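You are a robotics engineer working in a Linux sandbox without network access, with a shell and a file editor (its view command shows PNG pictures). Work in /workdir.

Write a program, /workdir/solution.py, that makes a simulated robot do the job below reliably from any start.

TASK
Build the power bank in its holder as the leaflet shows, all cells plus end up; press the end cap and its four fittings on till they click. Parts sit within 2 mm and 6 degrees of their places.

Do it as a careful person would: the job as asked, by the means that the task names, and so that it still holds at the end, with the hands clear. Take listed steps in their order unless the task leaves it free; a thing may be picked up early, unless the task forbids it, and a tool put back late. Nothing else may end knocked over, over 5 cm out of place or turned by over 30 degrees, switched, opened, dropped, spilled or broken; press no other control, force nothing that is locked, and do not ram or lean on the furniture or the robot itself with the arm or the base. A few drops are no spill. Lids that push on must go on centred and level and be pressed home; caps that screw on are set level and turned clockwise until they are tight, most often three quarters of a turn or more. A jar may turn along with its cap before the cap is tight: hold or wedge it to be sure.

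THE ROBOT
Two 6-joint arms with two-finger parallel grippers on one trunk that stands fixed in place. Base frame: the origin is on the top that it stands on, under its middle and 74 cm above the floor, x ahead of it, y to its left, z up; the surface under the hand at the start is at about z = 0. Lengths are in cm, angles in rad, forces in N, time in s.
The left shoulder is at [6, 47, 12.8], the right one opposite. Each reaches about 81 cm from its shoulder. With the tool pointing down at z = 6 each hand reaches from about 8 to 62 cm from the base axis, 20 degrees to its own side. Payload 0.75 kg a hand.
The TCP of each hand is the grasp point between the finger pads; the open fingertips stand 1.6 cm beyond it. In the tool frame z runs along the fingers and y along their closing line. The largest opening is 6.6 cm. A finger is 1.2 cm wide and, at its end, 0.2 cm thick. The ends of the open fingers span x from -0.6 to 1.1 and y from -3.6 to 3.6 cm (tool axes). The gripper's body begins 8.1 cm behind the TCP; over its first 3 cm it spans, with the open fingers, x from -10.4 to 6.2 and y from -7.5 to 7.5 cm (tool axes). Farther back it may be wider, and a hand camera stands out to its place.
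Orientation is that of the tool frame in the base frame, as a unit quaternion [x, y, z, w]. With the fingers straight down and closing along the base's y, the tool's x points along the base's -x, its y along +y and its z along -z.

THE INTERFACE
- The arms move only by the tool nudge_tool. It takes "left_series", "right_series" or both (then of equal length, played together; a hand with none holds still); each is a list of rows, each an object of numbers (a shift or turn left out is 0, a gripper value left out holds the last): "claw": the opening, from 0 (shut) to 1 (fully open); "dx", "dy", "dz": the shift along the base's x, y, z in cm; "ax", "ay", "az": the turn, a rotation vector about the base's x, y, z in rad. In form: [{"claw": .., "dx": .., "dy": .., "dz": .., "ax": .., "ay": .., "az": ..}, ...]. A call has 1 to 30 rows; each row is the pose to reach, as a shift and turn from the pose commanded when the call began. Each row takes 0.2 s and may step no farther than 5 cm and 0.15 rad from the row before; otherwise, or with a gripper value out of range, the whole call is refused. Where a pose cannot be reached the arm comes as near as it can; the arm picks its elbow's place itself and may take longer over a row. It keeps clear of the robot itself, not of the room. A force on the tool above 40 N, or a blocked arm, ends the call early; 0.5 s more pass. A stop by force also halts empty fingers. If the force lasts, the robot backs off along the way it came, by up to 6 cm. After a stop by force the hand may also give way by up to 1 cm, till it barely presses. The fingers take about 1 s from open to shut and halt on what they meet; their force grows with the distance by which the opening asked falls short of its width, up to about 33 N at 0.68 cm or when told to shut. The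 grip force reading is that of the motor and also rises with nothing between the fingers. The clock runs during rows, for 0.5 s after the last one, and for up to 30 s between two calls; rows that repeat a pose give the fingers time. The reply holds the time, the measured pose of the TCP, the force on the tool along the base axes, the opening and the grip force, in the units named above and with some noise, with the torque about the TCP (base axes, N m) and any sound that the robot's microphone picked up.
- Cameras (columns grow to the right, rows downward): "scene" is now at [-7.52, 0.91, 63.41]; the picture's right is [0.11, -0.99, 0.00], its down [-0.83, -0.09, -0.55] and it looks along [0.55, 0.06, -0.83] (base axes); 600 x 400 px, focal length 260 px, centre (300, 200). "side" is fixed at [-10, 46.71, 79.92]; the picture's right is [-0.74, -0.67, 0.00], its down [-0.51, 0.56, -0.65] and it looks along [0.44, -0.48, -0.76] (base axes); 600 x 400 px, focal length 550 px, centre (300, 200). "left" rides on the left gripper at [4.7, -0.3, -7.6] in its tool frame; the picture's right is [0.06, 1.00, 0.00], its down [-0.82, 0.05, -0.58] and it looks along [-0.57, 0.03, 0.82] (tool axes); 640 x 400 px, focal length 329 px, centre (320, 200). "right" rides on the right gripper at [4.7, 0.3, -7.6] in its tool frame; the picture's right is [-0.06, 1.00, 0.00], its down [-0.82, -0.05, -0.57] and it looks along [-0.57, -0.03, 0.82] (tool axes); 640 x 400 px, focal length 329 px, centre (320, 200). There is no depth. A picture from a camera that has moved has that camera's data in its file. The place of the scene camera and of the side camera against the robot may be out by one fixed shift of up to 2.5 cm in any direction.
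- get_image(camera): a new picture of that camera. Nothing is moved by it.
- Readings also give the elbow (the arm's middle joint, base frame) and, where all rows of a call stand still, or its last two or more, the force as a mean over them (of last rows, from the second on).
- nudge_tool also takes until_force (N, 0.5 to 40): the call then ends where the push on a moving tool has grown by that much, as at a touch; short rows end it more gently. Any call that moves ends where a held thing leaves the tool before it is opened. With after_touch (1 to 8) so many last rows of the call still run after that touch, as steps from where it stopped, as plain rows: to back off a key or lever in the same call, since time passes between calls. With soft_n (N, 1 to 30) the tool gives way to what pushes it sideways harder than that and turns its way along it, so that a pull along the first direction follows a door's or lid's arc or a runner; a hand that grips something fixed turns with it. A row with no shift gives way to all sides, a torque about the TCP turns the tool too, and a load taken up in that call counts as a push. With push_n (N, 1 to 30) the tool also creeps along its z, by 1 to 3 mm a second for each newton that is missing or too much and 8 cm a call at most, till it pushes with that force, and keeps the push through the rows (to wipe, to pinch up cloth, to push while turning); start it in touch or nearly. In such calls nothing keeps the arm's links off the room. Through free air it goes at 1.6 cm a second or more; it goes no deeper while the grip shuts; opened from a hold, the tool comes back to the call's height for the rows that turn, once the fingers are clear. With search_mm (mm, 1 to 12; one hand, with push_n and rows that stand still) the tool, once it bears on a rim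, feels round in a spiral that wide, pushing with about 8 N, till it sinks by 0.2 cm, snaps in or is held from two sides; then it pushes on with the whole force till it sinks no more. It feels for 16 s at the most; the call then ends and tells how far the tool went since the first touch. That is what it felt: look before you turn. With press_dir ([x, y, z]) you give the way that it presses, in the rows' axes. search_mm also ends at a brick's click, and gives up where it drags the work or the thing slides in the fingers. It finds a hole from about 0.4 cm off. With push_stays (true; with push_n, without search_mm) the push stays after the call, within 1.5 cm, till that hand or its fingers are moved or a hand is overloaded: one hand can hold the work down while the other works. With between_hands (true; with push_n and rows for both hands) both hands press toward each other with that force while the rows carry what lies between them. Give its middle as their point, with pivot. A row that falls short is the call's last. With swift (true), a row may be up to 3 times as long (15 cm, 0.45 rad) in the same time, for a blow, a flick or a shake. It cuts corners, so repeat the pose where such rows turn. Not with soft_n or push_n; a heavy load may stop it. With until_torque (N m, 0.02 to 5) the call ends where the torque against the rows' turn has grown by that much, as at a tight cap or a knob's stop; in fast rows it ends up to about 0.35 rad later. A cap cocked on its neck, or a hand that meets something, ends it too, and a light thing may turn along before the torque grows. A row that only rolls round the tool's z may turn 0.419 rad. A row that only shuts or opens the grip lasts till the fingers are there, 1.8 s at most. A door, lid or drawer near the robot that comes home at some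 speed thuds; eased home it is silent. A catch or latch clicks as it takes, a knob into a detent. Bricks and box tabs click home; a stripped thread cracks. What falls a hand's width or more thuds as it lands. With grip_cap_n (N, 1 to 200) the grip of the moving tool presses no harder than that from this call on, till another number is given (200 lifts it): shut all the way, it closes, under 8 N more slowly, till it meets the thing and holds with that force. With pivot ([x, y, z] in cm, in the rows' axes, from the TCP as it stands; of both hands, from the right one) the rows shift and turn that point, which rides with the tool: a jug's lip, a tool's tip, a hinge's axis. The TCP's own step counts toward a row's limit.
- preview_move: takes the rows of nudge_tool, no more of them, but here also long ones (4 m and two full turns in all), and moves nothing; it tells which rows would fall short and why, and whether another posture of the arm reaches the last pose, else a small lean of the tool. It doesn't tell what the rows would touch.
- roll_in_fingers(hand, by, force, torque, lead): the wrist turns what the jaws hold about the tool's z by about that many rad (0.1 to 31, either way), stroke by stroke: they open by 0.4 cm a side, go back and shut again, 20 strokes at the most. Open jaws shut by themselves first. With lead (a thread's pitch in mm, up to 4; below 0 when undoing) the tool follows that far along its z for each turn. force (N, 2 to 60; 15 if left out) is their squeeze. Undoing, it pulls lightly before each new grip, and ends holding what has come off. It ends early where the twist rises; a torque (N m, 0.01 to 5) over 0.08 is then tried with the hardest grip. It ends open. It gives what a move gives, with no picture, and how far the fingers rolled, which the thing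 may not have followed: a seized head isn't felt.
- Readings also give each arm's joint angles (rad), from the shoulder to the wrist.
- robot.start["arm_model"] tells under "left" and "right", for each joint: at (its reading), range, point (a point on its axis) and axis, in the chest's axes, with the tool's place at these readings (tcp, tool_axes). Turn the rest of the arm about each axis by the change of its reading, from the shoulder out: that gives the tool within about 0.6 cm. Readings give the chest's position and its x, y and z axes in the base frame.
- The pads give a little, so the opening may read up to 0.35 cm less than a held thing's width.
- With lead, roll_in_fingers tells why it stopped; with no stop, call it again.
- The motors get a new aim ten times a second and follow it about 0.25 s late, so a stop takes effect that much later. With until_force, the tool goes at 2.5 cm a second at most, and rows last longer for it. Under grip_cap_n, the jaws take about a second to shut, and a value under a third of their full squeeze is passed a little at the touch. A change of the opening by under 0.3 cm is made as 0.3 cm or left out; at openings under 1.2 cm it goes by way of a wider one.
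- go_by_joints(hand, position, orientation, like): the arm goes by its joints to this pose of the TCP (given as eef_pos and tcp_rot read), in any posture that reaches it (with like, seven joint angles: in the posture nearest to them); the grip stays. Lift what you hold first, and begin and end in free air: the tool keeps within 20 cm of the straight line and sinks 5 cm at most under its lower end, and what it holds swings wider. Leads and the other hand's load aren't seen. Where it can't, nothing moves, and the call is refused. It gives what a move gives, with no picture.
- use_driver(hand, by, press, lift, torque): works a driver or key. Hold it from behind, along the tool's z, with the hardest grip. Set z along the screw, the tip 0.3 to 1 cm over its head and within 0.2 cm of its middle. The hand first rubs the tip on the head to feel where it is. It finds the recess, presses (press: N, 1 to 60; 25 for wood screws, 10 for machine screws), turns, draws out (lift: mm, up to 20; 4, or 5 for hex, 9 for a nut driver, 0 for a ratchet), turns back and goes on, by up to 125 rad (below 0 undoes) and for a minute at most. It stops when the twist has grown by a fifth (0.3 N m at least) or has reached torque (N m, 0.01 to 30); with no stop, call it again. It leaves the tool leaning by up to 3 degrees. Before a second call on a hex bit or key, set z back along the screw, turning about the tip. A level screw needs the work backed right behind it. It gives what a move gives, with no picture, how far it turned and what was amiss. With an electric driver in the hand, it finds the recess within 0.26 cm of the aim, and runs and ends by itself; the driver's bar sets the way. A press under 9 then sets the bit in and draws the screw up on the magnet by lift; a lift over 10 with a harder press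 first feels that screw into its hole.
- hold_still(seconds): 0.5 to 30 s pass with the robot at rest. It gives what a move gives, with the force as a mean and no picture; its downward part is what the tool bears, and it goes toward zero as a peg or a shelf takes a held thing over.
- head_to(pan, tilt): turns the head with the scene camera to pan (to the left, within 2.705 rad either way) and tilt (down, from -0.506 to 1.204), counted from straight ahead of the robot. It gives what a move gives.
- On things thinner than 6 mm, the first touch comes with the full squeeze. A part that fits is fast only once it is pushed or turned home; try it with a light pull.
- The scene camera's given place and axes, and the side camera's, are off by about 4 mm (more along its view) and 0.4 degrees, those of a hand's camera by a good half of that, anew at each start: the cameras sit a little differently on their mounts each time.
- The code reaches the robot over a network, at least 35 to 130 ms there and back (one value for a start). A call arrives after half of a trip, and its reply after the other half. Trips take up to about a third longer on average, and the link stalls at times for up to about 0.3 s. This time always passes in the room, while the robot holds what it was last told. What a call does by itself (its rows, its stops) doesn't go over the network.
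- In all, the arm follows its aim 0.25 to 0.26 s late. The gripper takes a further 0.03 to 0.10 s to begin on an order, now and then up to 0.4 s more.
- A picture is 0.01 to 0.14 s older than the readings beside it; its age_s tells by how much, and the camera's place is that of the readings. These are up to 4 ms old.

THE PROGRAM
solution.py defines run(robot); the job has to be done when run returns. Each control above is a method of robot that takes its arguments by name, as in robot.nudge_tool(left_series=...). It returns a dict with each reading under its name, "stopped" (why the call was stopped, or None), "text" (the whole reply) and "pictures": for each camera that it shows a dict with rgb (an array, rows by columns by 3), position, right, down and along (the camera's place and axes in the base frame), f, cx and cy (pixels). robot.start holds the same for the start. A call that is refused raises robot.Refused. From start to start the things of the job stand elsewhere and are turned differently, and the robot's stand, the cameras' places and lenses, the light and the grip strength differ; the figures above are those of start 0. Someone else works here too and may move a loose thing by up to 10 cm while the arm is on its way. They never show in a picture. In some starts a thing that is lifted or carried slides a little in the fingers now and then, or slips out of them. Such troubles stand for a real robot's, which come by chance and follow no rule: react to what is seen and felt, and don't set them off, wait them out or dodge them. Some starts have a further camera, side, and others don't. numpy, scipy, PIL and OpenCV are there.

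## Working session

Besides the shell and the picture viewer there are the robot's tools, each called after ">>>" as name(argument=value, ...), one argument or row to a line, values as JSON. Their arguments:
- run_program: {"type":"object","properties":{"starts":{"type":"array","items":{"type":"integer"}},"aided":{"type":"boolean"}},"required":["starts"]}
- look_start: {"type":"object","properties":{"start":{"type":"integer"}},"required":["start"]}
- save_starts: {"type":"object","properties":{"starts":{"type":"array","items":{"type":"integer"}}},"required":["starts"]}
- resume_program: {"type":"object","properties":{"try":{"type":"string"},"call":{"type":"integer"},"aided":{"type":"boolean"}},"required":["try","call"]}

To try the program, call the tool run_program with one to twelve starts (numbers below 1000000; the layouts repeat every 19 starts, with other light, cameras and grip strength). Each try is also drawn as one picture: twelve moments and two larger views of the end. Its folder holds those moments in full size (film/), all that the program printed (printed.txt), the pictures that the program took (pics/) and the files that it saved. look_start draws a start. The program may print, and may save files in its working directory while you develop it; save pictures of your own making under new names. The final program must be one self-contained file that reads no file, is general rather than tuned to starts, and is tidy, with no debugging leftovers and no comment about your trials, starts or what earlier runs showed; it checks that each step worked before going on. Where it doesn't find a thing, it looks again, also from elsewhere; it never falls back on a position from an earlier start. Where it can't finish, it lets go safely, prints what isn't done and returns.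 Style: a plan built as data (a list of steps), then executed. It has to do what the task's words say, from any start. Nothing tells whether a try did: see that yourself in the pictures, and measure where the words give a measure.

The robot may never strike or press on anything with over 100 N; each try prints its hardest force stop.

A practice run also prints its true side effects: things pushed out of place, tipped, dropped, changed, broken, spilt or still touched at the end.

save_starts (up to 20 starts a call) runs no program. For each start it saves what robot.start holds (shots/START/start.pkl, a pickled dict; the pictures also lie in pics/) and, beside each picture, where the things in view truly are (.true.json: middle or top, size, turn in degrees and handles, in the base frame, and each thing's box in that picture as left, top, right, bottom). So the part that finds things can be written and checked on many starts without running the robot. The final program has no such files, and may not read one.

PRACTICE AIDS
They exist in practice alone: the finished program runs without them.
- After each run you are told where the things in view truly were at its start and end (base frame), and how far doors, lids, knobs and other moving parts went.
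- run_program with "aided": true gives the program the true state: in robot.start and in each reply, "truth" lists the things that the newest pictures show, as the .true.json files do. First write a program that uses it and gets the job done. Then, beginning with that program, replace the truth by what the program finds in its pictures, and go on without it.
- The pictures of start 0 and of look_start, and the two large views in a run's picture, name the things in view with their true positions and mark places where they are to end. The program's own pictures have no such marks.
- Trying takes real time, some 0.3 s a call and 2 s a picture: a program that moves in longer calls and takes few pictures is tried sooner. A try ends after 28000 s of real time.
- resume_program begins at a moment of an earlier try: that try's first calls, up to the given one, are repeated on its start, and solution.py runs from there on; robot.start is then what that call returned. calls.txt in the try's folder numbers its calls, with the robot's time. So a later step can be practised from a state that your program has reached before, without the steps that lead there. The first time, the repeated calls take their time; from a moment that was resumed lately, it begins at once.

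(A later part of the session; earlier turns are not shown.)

>>> run_program(
  starts=[95,96,97,99,101,102,103,105,114,115,100,108],
)

```text
start 95: the program ran to its end; ended at 1419 s after 1147 calls; force stops 0; side effects: none; picture: runs/029_start95/film.png
truly, at the start (base frame, cm): purple cell middle [17.3, 20.2, 0.9], turned 93.0 degrees; purple cell middle [6.2, 8.7, 3.3], turned -2.0 degrees; purple cell middle [22.1, 12.0, 3.6], turned 53.0 degrees; purple cell middle [53.1, 27.0, 0.9], turned -90.0 degrees; purple cell middle [32.0, 16.0, 3.9], turned -90.0 degrees; purple cell middle [32.0, 11.8, 3.9], turned -90.0 degrees; orange cell spacer middle [33.1, 31.6, 1.0], turned -105.0 degrees; contact strip middle [45.8, 23.5, 1.1], turned -92.0 degrees; green charge board middle [39.8, 7.5, 1.4], turned -88.0 degrees; charge gauge middle [45.8, 7.5, 1.3], turned -90.0 degrees; blue aluminium sleeve middle [42.8, -7.0, 3.8], turned -66.0 degrees; white end cap middle [37.8, -21.5, 1.5], turned -90.0 degrees; rubber port cover middle [20.4, 4.5, 0.9], turned -1.0 degrees; rubber port cover middle [17.5, -0.7, 0.6], turned -4.0 degrees; red power button middle [27.9, -20.4, 0.9], turned -126.0 degrees; yellow torch lens middle [23.5, -3.5, 0.9], turned -32.0 degrees
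truly, at the end (base frame, cm): purple cell middle [30.4, 3.6, 4.7], turned -127.0 degrees; purple cell middle [30.3, -0.5, 4.7], turned 5.0 degrees; purple cell middle [30.3, -2.6, 4.7], turned 59.0 degrees; purple cell middle [30.3, 1.5, 4.7], turned -163.0 degrees; purple cell middle [30.3, -4.6, 4.7], turned -113.0 degrees; purple cell middle [30.3, -6.7, 4.7], turned -113.0 degrees; orange cell spacer middle [30.3, -1.5, 8.0], turned -90.0 degrees; contact strip middle [30.4, -1.5, 8.3], turned -90.0 degrees; green charge board middle [30.3, -1.5, 8.9], turned -90.0 degrees; blue aluminium sleeve middle [30.3, -1.5, 6.0], turned -90.0 degrees; white end cap middle [30.3, -1.5, 9.9], turned -90.0 degrees; rubber port cover middle [30.3, 0.5, 10.5], turned 91.0 degrees; rubber port cover middle [30.3, 2.9, 10.5], turned 91.0 degrees; red power button middle [30.3, -4.8, 10.5], turned -91.0 degrees; yellow torch lens middle [30.3, -6.5, 10.5], turned 59.0 degrees; red phone middle [35.1, -66.0, 6.7], turned -90.0 degrees
The power bank is built.

start 96: the program ran to its end; ended at 1175 s after 965 calls; force stops 0; side effects: none; picture: runs/029_start96/film.png
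truly, at the start (base frame, cm): purple cell middle [14.9, 21.8, 3.3], turned 129.0 degrees; purple cell middle [18.1, 19.8, 0.9], turned 99.0 degrees; purple cell middle [26.6, 16.8, 3.9], turned -90.0 degrees; purple cell middle [43.8, 41.5, 0.9], turned -4.0 degrees; purple cell middle [32.0, 21.0, 3.9], turned -90.0 degrees; purple cell middle [32.0, 16.8, 3.9], turned -90.0 degrees; orange cell spacer middle [33.5, 37.1, 1.0], turned -36.0 degrees; contact strip middle [45.8, 28.5, 1.1], turned -92.0 degrees; green charge board middle [39.8, 12.5, 1.4], turned -88.0 degrees; charge gauge middle [45.8, 12.5, 1.3], turned -90.0 degrees; blue aluminium sleeve middle [44.6, -12.7, 3.8], turned -115.0 degrees; white end cap middle [37.8, -16.5, 1.5], turned -90.0 degrees; rubber port cover middle [22.0, -9.3, 0.9], turned -102.0 degrees; rubber port cover middle [26.3, -17.3, 0.9], turned 107.0 degrees; red power button middle [20.8, -17.8, 0.6], turned -90.0 degrees; yellow torch lens middle [21.1, 9.7, 0.6], turned -138.0 degrees
truly, at the end (base frame, cm): purple cell middle [30.3, 4.5, 4.7], turned 167.0 degrees; purple cell middle [30.3, 8.6, 4.7], turned 115.0 degrees; purple cell middle [30.3, -1.7, 4.7], turned -113.0 degrees; purple cell middle [30.3, 6.5, 4.7], turned -147.0 degrees; purple cell middle [30.2, 2.4, 4.7], turned -114.0 degrees; purple cell middle [30.3, 0.3, 4.7], turned -115.0 degrees; orange cell spacer middle [30.3, 3.4, 8.0], turned -90.0 degrees; contact strip middle [30.3, 3.4, 8.3], turned -90.0 degrees; green charge board middle [30.3, 3.4, 8.9], turned -90.0 degrees; charge gauge middle [30.3, 2.7, 8.9], turned -90.0 degrees; blue aluminium sleeve middle [30.3, 3.4, 6.0], turned -90.0 degrees; white end cap middle [30.3, 3.5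, 9.9], turned -90.0 degrees; rubber port cover middle [30.2, 7.9, 10.5], turned -89.0 degrees; rubber port cover middle [30.3, 5.5, 10.5], turned 90.0 degrees; red power button middle [30.3, 0.2, 10.5], turned -83.0 degrees; yellow torch lens middle [30.3, -1.5, 10.5], turned -161.0 degrees
The power bank is built.

start 97: the program ran to its end; ended at 1207 s after 1007 calls; force stops 0; side effects: none; picture: runs/029_start97/film.png
truly, at the start (base frame, cm): purple cell middle [26.6, 20.2, 3.9], turned -90.0 degrees; purple cell middle [18.2, 15.3, 0.9], turned 89.0 degrees; purple cell middle [19.5, 6.9, 3.3], turned 161.0 degrees; purple cell middle [49.2, 21.9, 3.6], turned -107.0 degrees; purple cell middle [32.0, 16.0, 3.9], turned -90.0 degrees; purple cell middle [32.0, 11.8, 3.9], turned -90.0 degrees; orange cell spacer middle [25.2, 25.6, 1.0], turned 8.0 degrees; contact strip middle [45.8, 23.5, 1.1], turned -92.0 degrees; green charge board middle [39.8, 7.5, 1.4], turned -88.0 degrees; charge gauge middle [45.8, 7.5, 1.3], turned -90.0 degrees; blue aluminium sleeve middle [44.0, -9.6, 3.8], turned -89.0 degrees; white end cap middle [37.8, -21.5, 1.5], turned -90.0 degrees; rubber port cover middle [13.9, -23.9, 0.6], turned 63.0 degrees; rubber port cover middle [26.2, -19.2, 0.9], turned -81.0 degrees; red power button middle [27.4, -26.2, 0.9], turned 174.0 degrees; yellow torch lens middle [19.2, -12.9, 0.6], turned 11.0 degrees
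truly, at the end (base frame, cm): purple cell middle [30.4, -4.6, 4.7], turned -113.0 degrees; purple cell middle [30.3, 3.6, 4.7], turned 87.0 degrees; purple cell middle [30.4, -6.6, 4.7], turned 167.0 degrees; purple cell middle [30.3, 1.5, 4.7], turned -161.0 degrees; purple cell middle [30.4, -0.5, 4.7], turned -113.0 degrees; purple cell middle [30.4, -2.6, 4.7], turned -114.0 degrees; orange cell spacer middle [30.3, -1.6, 8.0], turned -90.0 degrees; contact strip middle [30.4, -1.6, 8.3], turned -90.0 degrees; green charge board middle [30.4, -1.6, 8.9], turned -90.0 degrees; charge gauge middle [30.4, -2.4, 8.9], turned -90.0 degrees; blue aluminium sleeve middle [30.3, -1.6, 6.0], turned -89.0 degrees; white end cap middle [30.3, -1.5, 10.0], turned -89.0 degrees; rubber port cover middle [30.3, 0.5, 10.6], turned 91.0 degrees; rubber port cover middle [30.3, 2.9, 10.6], turned -90.0 degrees; red power button middle [30.3, -4.8, 10.6], turned -148.0 degrees; yellow torch lens middle [30.4, -6.5, 10.6], turned 18.0 degrees
the cell is not where it was; trying again
The power bank is built.

start 99: the program ran to its end; ended at 1638 s after 1206 calls; force stops 1, the hardest at 40 N; side effects: none; picture: runs/029_start99/film.png
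truly, at the start (base frame, cm): purple cell middle [6.0, 10.8, 3.3], turned 93.0 degrees; purple cell middle [8.8, 4.3, 3.3], turned 76.0 degrees; purple cell middle [9.6, 8.2, 3.3], turned 6.0 degrees; purple cell middle [16.8, 26.5, 3.6], turned 51.0 degrees; purple cell middle [22.0, 16.0, 3.9], turned -90.0 degrees; purple cell middle [22.0, 11.8, 3.9], turned -90.0 degrees; orange cell spacer middle [29.0, 33.3, 0.9], turned -4.0 degrees; contact strip middle [35.8, 23.5, 1.1], turned -92.0 degrees; green charge board middle [29.8, 7.5, 1.4], turned -88.0 degrees; charge gauge middle [35.8, 7.5, 1.3], turned -90.0 degrees; blue aluminium sleeve middle [32.9, -16.8, 3.8], turned 88.0 degrees; white end cap middle [27.8, -21.5, 1.5], turned -90.0 degrees; rubber port cover middle [7.4, -14.7, 0.6], turned 136.0 degrees; rubber port cover middle [12.1, -21.8, 0.9], turned 138.0 degrees; red power button middle [12.1, 0.2, 0.9], turned -130.0 degrees; yellow torch lens middle [4.3, -23.3, 0.6], turned 2.0 degrees
truly, at the end (base frame, cm): purple cell middle [20.3, -0.6, 4.7], turned 99.0 degrees; purple cell middle [20.3, 3.5, 4.7], turned 80.0 degrees; purple cell middle [20.3, -2.6, 4.7], turned -18.0 degrees; purple cell middle [20.3, 1.5, 4.7], turned 117.0 degrees; purple cell middle [20.3, -6.7, 4.7], turned -115.0 degrees; purple cell middle [20.3, -4.7, 4.7], turned -83.0 degrees; orange cell spacer middle [20.3, -1.6, 8.0], turned -89.0 degrees; contact strip middle [20.3, -1.7, 8.3], turned -89.0 degrees; green charge board middle [20.4, -1.6, 8.9], turned -89.0 degrees; charge gauge middle [20.4, -2.4, 8.9], turned -90.0 degrees; blue aluminium sleeve middle [20.3, -1.6, 6.0], turned 91.0 degrees; white end cap middle [20.3, -1.6, 9.9], turned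 -89.0 degrees; rubber port cover middle [20.3, 0.4, 10.5], turned 92.0 degrees; rubber port cover middle [20.3, 2.8, 10.5], turned 92.0 degrees; red power button middle [20.4, -4.9, 10.5], turned -33.0 degrees; yellow torch lens middle [20.4, -6.6, 10.5], turned -21.0 degrees
the left arm was stopped: stopped in row 8 (left hand): the force on the tool passed its limit at 40 N (the readings are from after the stop); the commanded pose is now the measured one; trying again
The power bank is built.

start 101: the program ran to its end; ended at 1236 s after 1070 calls; force stops 0; side effects: none; picture: runs/029_start101/film.png
truly, at the start (base frame, cm): purple cell middle [22.4, 23.3, 3.6], turned 58.0 degrees; purple cell middle [26.6, 16.0, 3.9], turned -90.0 degrees; purple cell middle [22.5, -10.8, 3.6], turned 40.0 degrees; purple cell middle [47.9, 32.3, 3.6], turned -29.0 degrees; purple cell middle [32.0, 16.0, 3.9], turned -90.0 degrees; purple cell middle [32.0, 11.8, 3.9], turned -90.0 degrees; orange cell spacer middle [35.2, 32.6, 1.0], turned 60.0 degrees; contact strip middle [45.8, 23.5, 1.1], turned -92.0 degrees; green charge board middle [39.8, 7.5, 1.4], turned -88.0 degrees; charge gauge middle [45.8, 7.5, 1.3], turned -90.0 degrees; blue aluminium sleeve middle [45.3, -21.5, 3.8], turned -92.0 degrees; white end cap middle [37.8, -21.5, 1.5], turned -90.0 degrees; rubber port cover middle [14.6, -13.6, 0.6], turned -34.0 degrees; rubber port cover middle [23.3, -24.0, 0.9], turned 2.0 degrees; yellow torch lens middle [16.0, -23.2, 0.6], turned -148.0 degrees; power bank base middle [30.3, -1.5, 2.3], turned -90.0 degrees
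truly, at the end (base frame, cm): purple cell middle [30.3, 1.5, 4.7], turned 35.0 degrees; purple cell middle [30.3, 3.5, 4.7], turned -112.0 degrees; purple cell middle [30.3, -6.7, 4.7], turned 46.0 degrees; purple cell middle [30.3, -2.6, 4.7], turned -82.0 degrees; purple cell middle [30.3, -4.7, 4.7], turned -113.0 degrees; purple cell middle [30.3, -0.6, 4.7], turned -113.0 degrees; orange cell spacer middle [30.3, -1.6, 8.0], turned 90.0 degrees; contact strip middle [30.4, -1.7, 8.3], turned -90.0 degrees; green charge board middle [30.4, -1.6, 8.9], turned -89.0 degrees; charge gauge middle [30.4, -2.4, 8.9], turned -89.0 degrees; blue aluminium sleeve middle [30.3, -1.6, 6.0], turned -89.0 degrees; white end cap middle [30.3, -1.6, 9.9], turned -89.0 degrees; rubber port cover middle [30.2, 2.8, 10.5], turned -89.0 degrees; rubber port cover middle [30.3, 0.4, 10.5], turned 91.0 degrees; red power button middle [30.3, -4.9, 10.5], turned 57.0 degrees; yellow torch lens middle [30.4, -6.6, 10.5], turned -141.0 degrees
the port cover is not where it was; trying again
the right arm has no free way; trying again
the port cover is not where it was; trying again
The power bank is built.

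start 102: the program ran to its end; ended at 1204 s after 1007 calls; force stops 0; side effects: none; picture: runs/029_start102/film.png
truly, at the start (base frame, cm): purple cell middle [11.9, 4.7, 3.3], turned -29.0 degrees; purple cell middle [26.6, 16.0, 3.9], turned -90.0 degrees; purple cell middle [18.8, 1.8, 3.3], turned 105.0 degrees; purple cell middle [49.5, 21.1, 3.6], turned 176.0 degrees; purple cell middle [32.0, 16.0, 3.9], turned -90.0 degrees; purple cell middle [32.0, 11.8, 3.9], turned -90.0 degrees; orange cell spacer middle [38.2, 24.9, 1.0], turned 102.0 degrees; contact strip middle [45.8, 23.5, 1.1], turned -92.0 degrees; green charge board middle [39.8, 7.5, 1.4], turned -88.0 degrees; charge gauge middle [45.8, 7.5, 1.3], turned -90.0 degrees; blue aluminium sleeve middle [45.3, -21.5, 3.8], turned -92.0 degrees; white end cap middle [37.8, -21.5, 1.5], turned -90.0 degrees; rubber port cover middle [19.0, -17.0, 0.6], turned -163.0 degrees; rubber port cover middle [11.3, -21.2, 0.6], turned -138.0 degrees; red power button middle [28.0, -26.0, 0.9], turned 88.0 degrees; yellow torch lens middle [25.1, -13.6, 0.9], turned -168.0 degrees
truly, at the end (base frame, cm): purple cell middle [30.4, -4.5, 4.7], turned -26.0 degrees; purple cell middle [30.3, 1.6, 4.7], turned -112.0 degrees; purple cell middle [30.4, -6.6, 4.7], turned 114.0 degrees; purple cell middle [30.4, 3.7, 4.7], turned 122.0 degrees; purple cell middle [30.4, -0.4, 4.7], turned -113.0 degrees; purple cell middle [30.4, -2.5, 4.7], turned -113.0 degrees; orange cell spacer middle [30.4, -1.4, 8.0], turned 90.0 degrees; contact strip middle [30.4, -1.4, 8.3], turned -90.0 degrees; green charge board middle [30.4, -1.4, 8.9], turned -90.0 degrees; charge gauge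 middle [30.4, -2.2, 8.9], turned -90.0 degrees; blue aluminium sleeve middle [30.4, -1.4, 6.0], turned -90.0 degrees; white end cap middle [30.4, -1.4, 9.9], turned -90.0 degrees; rubber port cover middle [30.3, 0.6, 10.5], turned -89.0 degrees; rubber port cover middle [30.3, 3.0, 10.5], turned -90.0 degrees; red power button middle [30.4, -4.7, 10.5], turned 124.0 degrees; yellow torch lens middle [30.4, -6.4, 10.5], turned -167.0 degrees
The power bank is built.

start 103: the program ran to its end; ended at 5614 s after 4191 calls; force stops 1, the hardest at 40 N; side effects: none; picture: runs/029_start103/film.png
truly, at the start (base frame, cm): purple cell middle [26.6, 20.2, 3.9], turned -90.0 degrees; purple cell middle [17.7, 18.1, 0.9], turned -96.0 degrees; purple cell middle [18.0, 6.2, 0.9], turned -95.0 degrees; purple cell middle [49.1, 23.3, 3.6], turned -112.0 degrees; purple cell middle [32.0, 16.0, 3.9], turned -90.0 degrees; purple cell middle [32.0, 11.8, 3.9], turned -90.0 degrees; orange cell spacer middle [34.9, 30.8, 1.0], turned 39.0 degrees; contact strip middle [45.8, 23.5, 1.1], turned -92.0 degrees; green charge board middle [39.8, 7.5, 1.4], turned -88.0 degrees; charge gauge middle [45.8, 7.5, 1.3], turned -90.0 degrees; blue aluminium sleeve middle [47.0, -7.0, 3.8], turned 100.0 degrees; white end cap middle [37.8, -21.5, 1.5], turned -90.0 degrees; rubber port cover middle [20.8, -7.7, 0.6], turned -30.0 degrees; rubber port cover middle [15.2, -6.8, 0.6], turned 155.0 degrees; red power button middle [17.9, 7.8, 0.6], turned -93.0 degrees; yellow torch lens middle [22.2, -22.6, 0.9], turned -64.0 degrees
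truly, at the end (base frame, cm): purple cell middle [30.4, -4.7, 4.7], turned -114.0 degrees; purple cell middle [30.5, 3.4, 4.7], turned -21.0 degrees; purple cell middle [30.5, 1.4, 4.7], turned -75.0 degrees; purple cell middle [30.4, -0.6, 4.7], turned -164.0 degrees; purple cell middle [30.4, -2.7, 4.7], turned -113.0 degrees; purple cell middle [30.4, -6.8, 4.7], turned -113.0 degrees; orange cell spacer middle [30.5, -1.6, 8.0], turned -90.0 degrees; contact strip middle [30.5, -1.7, 8.3], turned -90.0 degrees; green charge board middle [30.5, -1.6, 8.9], turned -90.0 degrees; charge gauge middle [30.5, -2.4, 8.9], turned -90.0 degrees; blue aluminium sleeve middle [30.5, -1.6, 6.0], turned 90.0 degrees; white end cap middle [30.4, -1.7, 9.9], turned -90.0 degrees; rubber port cover middle [30.5, 2.8, 11.6], turned 90.0 degrees; rubber port cover middle [30.4, 2.7, 10.5], turned 90.0 degrees; red power button middle [30.4, -5.0, 10.5], turned -84.0 degrees; yellow torch lens middle [30.4, -6.7, 10.5], turned -57.0 degrees
the port cover does not sit right; trying again
the port cover does not go in; trying again
the port cover is not where it was; trying again
the port cover is nowhere to be seen; trying again
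the port cover is nowhere to be seen; trying again
the port cover is nowhere to be seen; trying again
the port cover is nowhere to be seen; trying again
the port cover is nowhere to be seen; trying again
the port cover is nowhere to be seen; trying again
the port cover is nowhere to be seen; trying again
Stopped: too many tries have failed.  Not done: port cover.

start 105: the program ran to its end; ended at 1233 s after 1018 calls; force stops 0; side effects: none; picture: runs/029_start105/film.png
truly, at the start (base frame, cm): purple cell middle [7.9, 21.4, 0.9], turned 92.0 degrees; purple cell middle [7.9, 18.0, 0.9], turned -93.0 degrees; purple cell middle [5.1, -13.3, 3.3], turned 132.0 degrees; purple cell middle [22.9, 24.9, 3.6], turned -45.0 degrees; purple cell middle [22.0, 16.0, 3.9], turned -90.0 degrees; purple cell middle [22.0, 11.8, 3.9], turned -90.0 degrees; orange cell spacer middle [25.3, 29.2, 1.0], turned -2.0 degrees; contact strip middle [35.8, 23.5, 1.1], turned -92.0 degrees; green charge board middle [29.8, 7.5, 1.4], turned -88.0 degrees; charge gauge middle [35.8, 7.5, 1.3], turned -90.0 degrees; blue aluminium sleeve middle [34.7, -20.8, 3.8], turned -69.0 degrees; white end cap middle [27.8, -21.5, 1.5], turned -90.0 degrees; rubber port cover middle [20.5, -25.6, 0.9], turned -74.0 degrees; rubber port cover middle [16.2, -18.8, 0.9], turned 167.0 degrees; red power button middle [16.8, -12.2, 0.9], turned -10.0 degrees; yellow torch lens middle [10.0, -6.3, 0.6], turned 32.0 degrees
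truly, at the end (base frame, cm): purple cell middle [20.3, 1.5, 4.7], turned 160.0 degrees; purple cell middle [20.3, 3.5, 4.7], turned -31.0 degrees; purple cell middle [20.3, -4.6, 4.7], turned 108.0 degrees; purple cell middle [20.4, -6.7, 4.7], turned -68.0 degrees; purple cell middle [20.3, -2.6, 4.7], turned -113.0 degrees; purple cell middle [20.3, -0.6, 4.7], turned -111.0 degrees; orange cell spacer middle [20.3, -1.6, 8.0], turned -89.0 degrees; contact strip middle [20.4, -1.6, 8.3], turned -89.0 degrees; green charge board middle [20.4, -1.6, 8.9], turned -89.0 degrees; charge gauge middle [20.4, -2.4, 8.9], turned -89.0 degrees; blue aluminium sleeve middle [20.3, -1.5, 6.0], turned -89.0 degrees; white end cap middle [20.3, -1.5, 9.9], turned -89.0 degrees; rubber port cover middle [20.2, 2.9, 10.5], turned -89.0 degrees; rubber port cover middle [20.3, 0.5, 10.5], turned 91.0 degrees; red power button middle [20.4, -4.8, 10.5], turned -6.0 degrees; yellow torch lens middle [20.4, -6.5, 10.5], turned 9.0 degrees
The power bank is built.

start 114: the program ran to its end; ended at 1491 s after 1255 calls; force stops 0; side effects: none; picture: runs/029_start114/film.png
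truly, at the start (base frame, cm): purple cell middle [17.3, 20.2, 0.9], turned 93.0 degrees; purple cell middle [6.2, 8.7, 3.3], turned -2.0 degrees; purple cell middle [22.1, 12.0, 3.6], turned 53.0 degrees; purple cell middle [53.1, 27.0, 0.9], turned -90.0 degrees; purple cell middle [32.0, 16.0, 3.9], turned -90.0 degrees; purple cell middle [32.0, 11.8, 3.9], turned -90.0 degrees; orange cell spacer middle [33.1, 31.6, 1.0], turned -105.0 degrees; contact strip middle [45.8, 23.5, 1.1], turned -92.0 degrees; green charge board middle [39.8, 7.5, 1.4], turned -88.0 degrees; charge gauge middle [45.8, 7.5, 1.3], turned -90.0 degrees; blue aluminium sleeve middle [42.8, -7.0, 3.8], turned -66.0 degrees; white end cap middle [37.8, -21.5, 1.5], turned -90.0 degrees; rubber port cover middle [20.4, 4.5, 0.9], turned -1.0 degrees; rubber port cover middle [17.5, -0.7, 0.6], turned -4.0 degrees; red power button middle [27.9, -20.4, 0.9], turned -126.0 degrees; yellow torch lens middle [23.5, -3.5, 0.9], turned -32.0 degrees
truly, at the end (base frame, cm): purple cell middle [30.3, 1.5, 4.7], turned -131.0 degrees; purple cell middle [30.3, -0.5, 4.7], turned 6.0 degrees; purple cell middle [30.3, -2.6, 4.7], turned 59.0 degrees; purple cell middle [30.3, -4.6, 4.7], turned -116.0 degrees; purple cell middle [30.3, -6.7, 4.7], turned -116.0 degrees; orange cell spacer middle [30.3, -1.5, 8.0], turned -90.0 degrees; contact strip middle [30.3, -1.5, 8.3], turned -90.0 degrees; green charge board middle [30.3, -1.5, 8.9], turned -90.0 degrees; charge gauge middle [30.3, -2.3, 8.9], turned -90.0 degrees; blue aluminium sleeve middle [30.3, -1.5, 6.0], turned -90.0 degrees; white end cap middle [30.3, -1.5, 9.9], turned -90.0 degrees; rubber port cover middle [30.3, 0.5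, 10.5], turned 90.0 degrees; rubber port cover middle [30.3, 2.9, 10.5], turned 91.0 degrees; red power button middle [30.3, -4.8, 10.5], turned -89.0 degrees; yellow torch lens middle [30.3, -6.5, 10.5], turned 58.0 degrees; red phone middle [35.1, -66.0, 6.7], turned -90.0 degrees
The power bank is built.

start 115: the program ran to its end; ended at 1392 s after 1119 calls; force stops 0; side effects: none; picture: runs/029_start115/film.png
truly, at the start (base frame, cm): purple cell middle [14.9, 21.8, 3.3], turned 129.0 degrees; purple cell middle [18.1, 19.8, 0.9], turned 99.0 degrees; purple cell middle [26.6, 16.8, 3.9], turned -90.0 degrees; purple cell middle [43.8, 41.5, 0.9], turned -4.0 degrees; purple cell middle [32.0, 21.0, 3.9], turned -90.0 degrees; purple cell middle [32.0, 16.8, 3.9], turned -90.0 degrees; orange cell spacer middle [33.5, 37.1, 1.0], turned -36.0 degrees; contact strip middle [45.8, 28.5, 1.1], turned -92.0 degrees; green charge board middle [39.8, 12.5, 1.4], turned -88.0 degrees; charge gauge middle [45.8, 12.5, 1.3], turned -90.0 degrees; blue aluminium sleeve middle [44.6, -12.7, 3.8], turned -115.0 degrees; white end cap middle [37.8, -16.5, 1.5], turned -90.0 degrees; rubber port cover middle [22.0, -9.3, 0.9], turned -102.0 degrees; rubber port cover middle [26.3, -17.3, 0.9], turned 107.0 degrees; red power button middle [20.8, -17.8, 0.6], turned -90.0 degrees; yellow torch lens middle [21.1, 9.7, 0.6], turned -138.0 degrees
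truly, at the end (base frame, cm): purple cell middle [30.3, 4.5, 4.7], turned 166.0 degrees; purple cell middle [30.3, 8.6, 4.7], turned 114.0 degrees; purple cell middle [30.3, -1.6, 4.7], turned -114.0 degrees; purple cell middle [30.3, 6.6, 4.7], turned -147.0 degrees; purple cell middle [30.2, 2.4, 4.7], turned -113.0 degrees; purple cell middle [30.2, 0.4, 4.7], turned -112.0 degrees; orange cell spacer middle [30.3, 3.5, 8.0], turned -90.0 degrees; contact strip middle [30.3, 3.5, 8.3], turned -90.0 degrees; green charge board middle [30.3, 3.5, 8.9], turned -90.0 degrees; charge gauge middle [30.3, 2.7, 8.9], turned -90.0 degrees; blue aluminium sleeve middle [30.3, 3.5, 6.0], turned -89.0 degrees; white end cap middle [30.3, 3.5, 9.9], turned -89.0 degrees; rubber port cover middle [30.2, 7.9, 10.5], turned -89.0 degrees; rubber port cover middle [30.2, 5.5, 10.5], turned 91.0 degrees; red power button middle [30.3, 0.2, 10.5], turned -83.0 degrees; yellow torch lens middle [30.3, -1.5, 10.5], turned -160.0 degrees
the port cover is not where it was; trying again
The power bank is built.

start 100: the program ran to its end; ended at 1296 s after 1072 calls; force stops 0; side effects: none; picture: runs/029_start100/film.png
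truly, at the start (base frame, cm): purple cell middle [6.3, 10.3, 3.3], turned 25.0 degrees; purple cell middle [7.3, 15.6, 0.9], turned 90.0 degrees; purple cell middle [8.5, -10.2, 0.9], turned -87.0 degrees; purple cell middle [17.4, 27.2, 3.6], turned 91.0 degrees; purple cell middle [22.0, 16.0, 3.9], turned -90.0 degrees; purple cell middle [22.0, 11.8, 3.9], turned -90.0 degrees; orange cell spacer middle [39.5, 25.2, 1.0], turned 91.0 degrees; contact strip middle [35.8, 23.5, 1.1], turned -92.0 degrees; green charge board middle [29.8, 7.5, 1.4], turned -88.0 degrees; charge gauge middle [35.8, 7.5, 1.3], turned -90.0 degrees; blue aluminium sleeve middle [35.3, -21.5, 3.8], turned -92.0 degrees; white end cap middle [27.8, -21.5, 1.5], turned -90.0 degrees; rubber port cover middle [12.1, -18.2, 0.9], turned -178.0 degrees; rubber port cover middle [1.4, -18.1, 0.6], turned -102.0 degrees; yellow torch lens middle [17.1, -25.7, 0.9], turned -104.0 degrees; power bank leaflet middle [52.6, -8.5, 13.3], turned -91.0 degrees
truly, at the end (base frame, cm): purple cell middle [20.4, -6.7, 4.7], turned 31.0 degrees; purple cell middle [20.3, 3.6, 4.7], turned 40.0 degrees; purple cell middle [20.3, 1.5, 4.7], turned -101.0 degrees; purple cell middle [20.3, -0.5, 4.7], turned 156.0 degrees; purple cell middle [20.4, -4.6, 4.7], turned -114.0 degrees; purple cell middle [20.3, -2.6, 4.7], turned -114.0 degrees; orange cell spacer middle [20.4, -1.6, 8.0], turned 90.0 degrees; contact strip middle [20.3, -1.6, 8.3], turned -90.0 degrees; green charge board middle [20.4, -1.6, 8.9], turned -90.0 degrees; charge gauge middle [20.4, -2.3, 8.9], turned -90.0 degrees; blue aluminium sleeve middle [20.4, -1.6, 6.0], turned -90.0 degrees; white end cap middle [20.3, -1.6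, 9.9], turned -90.0 degrees; rubber port cover middle [20.3, 2.8, 10.5], turned 90.0 degrees; rubber port cover middle [20.3, 0.4, 10.5], turned -90.0 degrees; yellow torch lens middle [20.4, -6.6, 10.5], turned -97.0 degrees; red phone middle [25.1, -66.0, 6.7], turned -90.0 degrees
The power bank is built.

start 108: the program ran to its end; ended at 1240 s after 1011 calls; force stops 0; side effects: none; picture: runs/029_start108/film.png
truly, at the start (base frame, cm): purple cell middle [17.3, 18.6, 0.9], turned 91.0 degrees; purple cell middle [26.6, 16.0, 3.9], turned -90.0 degrees; purple cell middle [22.4, -10.4, 3.6], turned 13.0 degrees; purple cell middle [32.0, 20.2, 3.9], turned -90.0 degrees; purple cell middle [32.0, 16.0, 3.9], turned -90.0 degrees; purple cell middle [32.0, 11.8, 3.9], turned -90.0 degrees; orange cell spacer middle [33.2, 31.3, 1.0], turned 44.0 degrees; contact strip middle [45.8, 23.5, 1.1], turned -92.0 degrees; green charge board middle [39.8, 7.5, 1.4], turned -88.0 degrees; charge gauge middle [45.8, 7.5, 1.3], turned -90.0 degrees; blue aluminium sleeve middle [48.0, -13.6, 3.8], turned -94.0 degrees; white end cap middle [37.8, -21.5, 1.5], turned -90.0 degrees; rubber port cover middle [13.1, -18.6, 0.6], turned -69.0 degrees; rubber port cover middle [21.1, -6.9, 0.5], turned 104.0 degrees; power bank base middle [30.3, -1.5, 2.3], turned -90.0 degrees; steel bank holder middle [30.3, -1.5, 1.3], turned -90.0 degrees
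truly, at the end (base frame, cm): purple cell middle [30.3, 3.5, 4.7], turned 74.0 degrees; purple cell middle [30.3, -0.6, 4.7], turned -112.0 degrees; purple cell middle [30.3, -6.7, 4.7], turned 18.0 degrees; purple cell middle [30.3, 1.5, 4.7], turned -114.0 degrees; purple cell middle [30.3, -2.6, 4.7], turned -114.0 degrees; purple cell middle [30.4, -4.7, 4.7], turned -113.0 degrees; orange cell spacer middle [30.3, -1.6, 8.0], turned 91.0 degrees; contact strip middle [30.4, -1.6, 8.3], turned -89.0 degrees; green charge board middle [30.4, -1.5, 8.9], turned -89.0 degrees; charge gauge middle [30.4, -2.4, 8.9], turned -90.0 degrees; blue aluminium sleeve middle [30.3, -1.6, 6.0], turned -89.0 degrees; white end cap middle [30.3, -1.6, 9.9], turned -89.0 degrees; rubber port cover middle [30.2, 2.8, 10.5], turned -89.0 degrees; rubber port cover middle [30.3, 0.4, 10.5], turned -89.0 degrees; red power button middle [30.4, -4.9, 10.5], turned -67.0 degrees; red phone middle [35.1, -66.0, 6.7], turned -90.0 degrees
The power bank is built.
```

```bash
cd /workdir; awk '/^STEP 14/{p=1} p' runs/029_start103/log.txt | grep -v "locate\|creep\|stops so far" | head -90 | cut -c1-170
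```

```text
STEP 14 port cover 875 time 1172 cpu 104
 PICK 875 port cover left [15.19 -6.49  0.52] tilt 0 gap 1.4 tool z [ 0.  0. -1.]
  jaws [0.2 0.  0.2] mm [ 0.1 -0.1  0. ] deg w 0.84
  grip 892 True agree 1.00 moved [-0.2  0.  -0.2] mm [-0.  -0.4  0. ] deg w 0.84
  tips in part [0.5 0.5]
  grip 894 True agree 0.53 moved [-0. -0.  0.] mm [ 0.  0. -0.] deg w 0.84
  grip 896 True agree 1.00 moved [ 0.  0. -0.] mm [-0. -0.  0.] deg w 0.84
  grip 899 True agree 0.85 moved [-0. -0. -0.] mm [0. 0. 0.] deg w 0.84
  SINK 917 from [-0.   0.6  7.8] mm [0.2 0.1 0.2] deg rests 0.04 owed 0.38 now [ 0.8 -0.8  0.4] mm [-0.4 -0.1  0.2] deg
   call 923 {} {'stopped': 'stopped in row 1 (left hand): the force on the tool passed its limit at 40 N (the readings are from after the stop); the commanded pose is now
  PRESS 5 steps, clicked False [-1.3  0.5  0.5] mm [-0.1 -0.5  0. ] deg
  jaws [-0.5  0.2  1.1] mm [ 0.2 -0.1 -0.2] deg w 1.8
RESULT port cover False [-0.3 -0.4  2. ] mm [-0.2  0.9 -0. ] deg
PRINT 930 the port cover does not sit right; trying again
 PICK 930 port cover left [20.85 -7.35  0.53] tilt 0 gap 1.4 tool z [ 0.  0. -1.]
  jaws [-0.5  0.8  1.8] mm [ 0.5  0.1 -0. ] deg w 0.86
  grip 951 True agree 1.00 moved [0.1 0.1 0.1] mm [-0.   0.1  0.1] deg w 0.86
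  tips in part [0.78 0.78]
  grip 953 True agree 0.59 moved [-0. -0. -0.] mm [ 0.   0.1 -0. ] deg w 0.86
  grip 955 True agree 1.00 moved [0. 0. 0.] mm [-0.  -0.1  0. ] deg w 0.86
  grip 958 True agree 0.77 moved [-0.  0.  0.] mm [-0.   0.1  0. ] deg w 0.86
  SINK 993 from [ 0.2 -0.7 12.2] mm [-0.9 -0.3 -0.1] deg rests 1.20 owed 0.38 now [ 0.3 -0.5 12. ] mm [-1.4 -0.6  0.1] deg
  grip 997 True agree 0.80 moved [ 0.  -0.1 -0. ] mm [ 0.  -0.1 -0. ] deg w 0.86
  grip 999 True agree 1.00 moved [0. 0. 0.] mm [-0. -0.  0.] deg w 0.86
  grip 1002 True agree 0.80 moved [-0. -0. -0.] mm [ 0.  0. -0.] deg w 0.86
  SINK 1037 from [-0.1  0.1 12.1] mm [-0.8 -0.3  0.2] deg rests 1.19 owed 0.38 now [ 0.1 -0.2 11.9] mm [-1.3 -0.5  0.2] deg
  grip 1041 True agree 0.90 moved [ 0. -0.  0.] mm [-0. -0.  0.] deg w 0.84
  grip 1043 True agree 1.00 moved [-0.  0. -0.] mm [-0. -0. -0.] deg w 0.84
  grip 1046 True agree 1.00 moved [-0. -0. -0.] mm [ 0.   0.1 -0. ] deg w 0.84
  SINK 1081 from [ 0.2 -0.1 12.1] mm [-1.1 -0.5  0.3] deg rests 1.19 owed 0.38 now [ 0.3 -0.4 11.9] mm [-1.6 -0.7  0.3] deg
  grip 1085 True agree 0.84 moved [ 0. -0.  0.] mm [-0.  -0.1  0. ] deg w 0.84
  grip 1087 True agree 1.00 moved [ 0.   0.1 -0. ] mm [-0.  0.  0.] deg w 0.84
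  grip 1090 True agree 0.95 moved [-0.  -0.1  0. ] mm [ 0.   0.1 -0. ] deg w 0.84
  SINK 1125 from [ 1.5 -0.  11.9] mm [-0.9 -0.9  0. ] deg rests 1.19 owed 0.40 now [ 1.1 -0.1 11.9] mm [-1.4 -1.3  0. ] deg
  grip 1129 True agree 0.90 moved [ 0. -0.  0.] mm [-0.  -0.1  0. ] deg w 0.84
  grip 1131 True agree 1.00 moved [ 0.4 -0.   0.5] mm [ 0.   1.1 -0. ] deg w 0.84
  grip 1134 True agree 0.96 moved [-0. -0.  0.] mm [ 0.   0.2 -0. ] deg w 0.84
  SINK 1169 from [ 0.7 -0.  12.7] mm [-1.2 -0.9  0.4] deg rests 1.25 owed 0.38 now [ 0.9 -0.3 12.5] mm [-1.6 -1.2  0.5] deg
  grip 1173 True agree 0.87 moved [ 0. -0. -0.] mm [ 0.  -0.2 -0. ] deg w 0.84
  grip 1175 True agree 1.00 moved [ 0.   0.1 -0. ] mm [-0.  -0.1  0. ] deg w 0.84
  grip 1178 True agree 0.89 moved [-0.  -0.1 -0. ] mm [ 0.   0.3 -0. ] deg w 0.84
  SINK 1213 from [ 0.5 -0.  12.9] mm [-1.7 -0.5  0.6] deg rests 1.28 owed 0.39 now [ 0.8 -0.2 12.8] mm [-1.7 -0.8  0.7] deg
  grip 1217 True agree 0.81 moved [ 0. -0.  0.] mm [-0.  -0.2  0. ] deg w 0.84
  grip 1219 True agree 1.00 moved [-0.   0.1 -0. ] mm [-0. -0.  0.] deg w 0.84
  grip 1222 True agree 0.98 moved [-0.  -0.1 -0. ] mm [ 0.  0. -0.] deg w 0.84
  SINK 1257 from [ 0.2 -0.2 13. ] mm [-0.8 -0.8  0.1] deg rests 1.28 owed 0.38 now [ 0.4 -0.3 12.8] mm [-1.4 -1.3  0.1] deg
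  grip 1261 True agree 0.86 moved [0. 0. 0.] mm [-0. -0.  0.] deg w 0.84
  grip 1263 True agree 1.00 moved [-0.   0.1 -0. ] mm [-0.  0.  0.] deg w 0.84
  grip 1266 True agree 0.92 moved [-0.  -0.1  0. ] mm [ 0.   0.2 -0. ] deg w 0.84
  SINK 1301 from [ 0.8  0.3 12.8] mm [-1.3 -0.3  0.4] deg rests 1.27 owed 0.39 now [ 0.7 -0.1 12.7] mm [-1.9 -0.7  0.6] deg
  grip 1305 True agree 0.78 moved [0. 0. 0.] mm [-0.  -0.2  0. ] deg w 0.84
  grip 1307 True agree 1.00 moved [-0.   0.1 -0. ] mm [-0.  0.  0.] deg w 0.84
  grip 1310 True agree 1.00 moved [-0.  -0.1  0. ] mm [ 0.   0.2 -0. ] deg w 0.84
  SINK 1345 from [ 0.1 -0.3 12.9] mm [-1.4 -0.3 -0. ] deg rests 1.28 owed 0.39 now [ 0.5 -0.5 12.8] mm [-1.7 -0.6 -0. ] deg
  grip 1349 True agree 0.78 moved [ 0. -0. -0.] mm [ 0.  -0.3  0. ] deg w 0.84
  grip 1351 True agree 1.00 moved [-0.   0.1 -0. ] mm [-0.  0.  0.] deg w 0.84
  grip 1354 True agree 1.00 moved [-0.  -0.1  0. ] mm [ 0.   0.1 -0. ] deg w 0.84
  SINK 1389 from [ 0.7 -0.1 12.9] mm [-1.2 -0.9 -0.2] deg rests 1.28 owed 0.39 now [ 0.6 -0.6 12.8] mm [-1.7 -1.1 -0.2] deg
  grip 1393 True agree 0.87 moved [0. 0. 0.] mm [-0.  -0.1  0. ] deg w 0.84
  grip 1395 True agree 1.00 moved [ 0.  0. -0.] mm [-0.  -0.1  0. ] deg w 0.84
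  grip 1398 True agree 0.90 moved [-0.1 -0.1 -0.1] mm [ 0. -0. -0.] deg w 0.84
  SINK 1433 from [ 0.5  0.9 13.1] mm [ 0.1 -0.2  0. ] deg rests 1.25 owed 0.33 now [ 1.4 -0.1 12.5] mm [-0.4 -0.5  0.1] deg
  grip 1437 True agree 0.84 moved [-0.3  0.   1.1] mm [-0.  -1.1  0. ] deg w 0.84
  grip 1439 True agree 1.00 moved [ 0.  0. -0.] mm [-0.  0.  0.] deg w 0.84
  grip 1442 True agree 0.88 moved [ 0.3 -0.1 -1. ] mm [ 0.   1.3 -0. ] deg w 0.84
  SINK 1477 from [ 0.2 -0.1 12.9] mm [-1.5 -0.5  0.4] deg rests 1.29 owed 0.39 now [ 0.5 -0.5 12.9] mm [-1.9 -0.7  0.4] deg
  grip 1481 True agree 0.77 moved [-0.3  0.   1. ] mm [-0.  -1.3  0. ] deg w 0.84
  grip 1483 True agree 1.00 moved [ 0.   0.  -0.1] mm [-0.   0.1 -0. ] deg w 0.84
  grip 1486 True agree 0.90 moved [ 0.2 -0.1 -0.9] mm [ 0.   1.3 -0. ] deg w 0.84
  SINK 1521 from [ 1.2 -0.  12.8] mm [-0.9 -0.8 -0.2] deg rests 1.27 owed 0.39 now [ 0.9 -0.1 12.7] mm [-1.5 -1.2 -0.2] deg
PRINT 1523 the port cover does not go in; trying again
 SETDOWN 1524 port cover [14. 12.  0.]
  grip 1526 True agree 1.00 moved [-0.2  0.1  1.2] mm [-0.  -1.5  0. ] deg w 0.84
  SINK 1534 from [ 0.3 -0.7  7.6] mm [-2.  -0.2  0.7] deg rests -0.04 owed 0.29 now [-0.8 -1.2 -0.4] mm [-2.3 -0.3  0.7] deg
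  jaws [-0.3 -0.2  0.2] mm [-0.   0.2 -0. ] deg w 2.54
 PICK 1538 port cover left [13.93 11.87  0.53] tilt 0 gap 1.4 tool z [-0. -0. -1.]
  jaws [-0.1 -0.1  0.1] mm [-0.   0.1 -0. ] deg w 0.86
  grip 1554 True agree 1.00 moved [-0.3 -0.  -0.2] mm [ 0.  -0.5 -0. ] deg w 0.86
  tips in part [0.6  0.58]
  grip 1556 True agree 0.96 moved [ 0.1 -0.   0.1] mm [0.  0.1 0. ] deg w 0.86
  grip 1558 True agree 1.00 moved [-0.  0. -0.] mm [-0.   0.1  0. ] deg w 0.86
  grip 1561 True agree 0.67 moved [-0. -0. -0.] mm [ 0.  0. -0.] deg w 0.86
  SINK 1596 from [ 1.  -0.6 11.6] mm [-0.1 -0.3 -0.1] deg rests 1.15 owed 0.39 now [ 0.9 -1.  11.5] mm [-0.7 -0.7  0. ] deg
  grip 1600 True agree 0.96 moved [0. 0. 0.] mm [-0. -0.  0.] deg w 0.84
  grip 1602 True agree 1.00 moved [-0.  0. -0.] mm [-0. -0. -0.] deg w 0.84
  grip 1605 True agree 0.91 moved [-0. -0.  0.] mm [ 0.   0.1 -0. ] deg w 0.84
  SINK 1640 from [ 0.2 -0.5 11.9] mm [-0.9 -0.8  0. ] deg rests 1.18 owed 0.39 now [ 0.2 -0.2 11.8] mm [-1.5 -1.1 -0.1] deg
  grip 1644 True agree 0.96 moved [-0.  0. -0.] mm [-0.  -0.1  0. ] deg w 0.84
  grip 1646 True agree 1.00 moved [ 0.  0. -0.] mm [-0.  0.  0.] deg w 0.84
  grip 1649 True agree 1.00 moved [-0. -0.  0.] mm [ 0.   0.1 -0. ] deg w 0.84
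```

```bash
cd /workdir && grep -v "creep\|stops so far': '1, the hardest at 40 N'} F" runs/029_start99/log.txt | grep -B22 -A25 "^PRINT.*stopped" | cut -c1-190
```

```text
  locate 279 mat agree 0.69 moved [ 0.4 -2.4 -0. ] mm [-0.   0.  -0.1] deg at [24.77 -1.7   0.3 ] tilt 0.0
  locate 279 gauge agree 0.93 moved [-0.1 -0.1  0. ] mm [0.  0.  0.1] deg at [34.99  7.15  1.01] tilt 0.0
EXAMINE [47. 11.  1.] left [281, 283]
EXAMINE [56. 11.  1.] left [285, 287]
EXAMINE [ 2. 20.  1.] left [289, 291]
EXAMINE [11. 20.  1.] left [293, 295]
  locate 295 mat agree 0.53 moved [ 1.3 -1.7 -0. ] mm [-0.   0.  -0.1] deg at [24.9  -1.87  0.3 ] tilt 0.0
  locate 295 rack agree 0.92 moved [ 0.4 -0.8  0. ] mm [-0.  -0.   0.1] deg at [18.62 15.76  0.3 ] tilt 0.0
EXAMINE [29. 20.  1.] left [297, 299]
  locate 299 mat agree 0.85 moved [-1.7  0.3  0. ] mm [-0.   0.   0.2] deg at [24.73 -1.84  0.3 ] tilt 0.0
EXAMINE [47. 20.  1.] left [301, 303]
EXAMINE [56. 20.  1.] left [305, 307]
EXAMINE [ 2. 29.  1.] left [309, 312]
EXAMINE [20. 29.  1.] left [314, 316]
  locate 316 mat agree 0.62 moved [-0.5  0.9 -0. ] mm [-0.  0. -0.] deg at [24.68 -1.75  0.3 ] tilt 0.0
  locate 316 cell agree 1.00 moved [-0.3 -0.4  0. ] mm [-0.  0. -0.] deg at [16.15 26.32  0.3 ] tilt 0.1
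  locate 316 spacer agree 0.92 moved [ 0.7 -0.1  0. ] mm [-0. -0. -0.] deg at [28.45 32.99  0.29] tilt 0.1
EXAMINE [29. 29.  1.] left [318, 320]
  locate 320 mat agree 0.66 moved [ 0.   0.2 -0. ] mm [-0.  0.  0.] deg at [24.68 -1.73  0.3 ] tilt 0.0
  locate 320 spacer agree 0.84 moved [-0.5 -0.3  0. ] mm [-0. -0. -0.] deg at [28.4  32.96  0.29] tilt 0.1
EXAMINE [47. 29.  1.] left [322, 324]
   call 327 {} {'stopped': 'stopped in row 8 (left hand): the force on the tool passed its limit at 40 N (the readings are from after the stop); the commanded pose is now the measured one', 
PRINT 327 the left arm was stopped: stopped in row 8 (left hand): the force on the tool passed its limit at 40 N (the readings are from after the stop); the commanded pose is now the measure
OVERVIEW 329
EXAMINE [  2.99 -23.14   1.  ] right [331, 334]
  FOUND yellow lens [  3.28 -23.27   0.83] z 0.26 tilt 1 yaw -6 ['0.28', '0.99']
SEARCHED time 577 cpu 82
SAVED f334.pkl call 334
 PICK 334 cell left [21.29 15.77  3.85] tilt 0 gap 1.4 tool z [ 0.07 -0.16 -0.98]
  locate 337 cell agree 1.00 moved [ 0.2  0.2 -0.2] mm [-0.  0. -0.] deg at [21.31 15.78  0.58] tilt 0.1
  locate 339 cell agree 1.00 moved [-0.1 -0.1 -0.3] mm [-0.1 -0.1  0. ] deg at [21.3  15.77  0.55] tilt 0.2
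  locate 339 cell agree 1.00 moved [ 0.  -0.1 -0.1] mm [-0. -0. -0.] deg at [21.31 15.76  0.54] tilt 0.2
  locate 339 cell agree 0.98 moved [ 0.  -0.2 -0.4] mm [-0.1 -0.  -0. ] deg at [21.29 15.8   0.58] tilt 0.1
  locate 342 cell agree 0.99 moved [ 0.1 -0.1 -0.3] mm [-0.1 -0.  -0. ] deg at [21.3  15.79  0.56] tilt 0.2
  POLES [337, 339, 342] tilt 0 [[6.89, 10.33, 11.61], [None, None, None]]
  jaws [-0.2  0.2  0. ] mm [ 0.1  0.1 -0. ] deg w 1.69
  grip 350 True agree 0.94 moved [-0.1  0.1 -0.1] mm [-0.5  0.1  0.1] deg w 1.69
  tips in part [4.56 4.74]
  grip 352 True agree 0.94 moved [ 0.1 -0.   0.1] mm [ 0.2  0.5 -0. ] deg w 1.69
  locate 352 base agree 1.00 moved [-0.3  0.1  0. ] mm [-0. -0. -0.] deg at [19.43 -1.66  1.1 ] tilt 0.0
  grip 354 True agree 0.96 moved [-0.  0. -0.] mm [-0.2  0.1  0. ] deg w 1.69
  locate 354 base agree 1.00 moved [0.1 0.2 0. ] mm [0. 0. 0.] deg at [19.44 -1.64  1.1 ] tilt 0.0
  grip 357 True agree 0.94 moved [-0.  0. -0.] mm [ 0.  -0.3  0. ] deg w 1.69
  locate 357 base agree 1.00 moved [0.  0.  0.1] mm [0. 0. 0.] deg at [19.44 -1.64  1.11] tilt 0.0
  SINK 382 from [ 0.4 -0.2 22.5] mm [-0.4 -0.3  0.2] deg rests -0.10 owed 0.49 now [ 0.2 -1.2 -1. ] mm [-2.1 -0.7  0.4] deg
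  jaws [0.1 0.1 0.1] mm [-0.  0. -0.] deg w 2.59
  locate 387 cell agree 0.89 moved [ 0.  -0.4 -0.5] mm [ 0. -0.  0.] deg at [19.4  -6.82  1.46] tilt 0.0
  locate 387 cell agree 0.98 moved [ 0.2 -0.1 -0.2] mm [ 0.1 -0.3  0. ] deg at [19.41 -6.83  1.44] tilt 0.3
```

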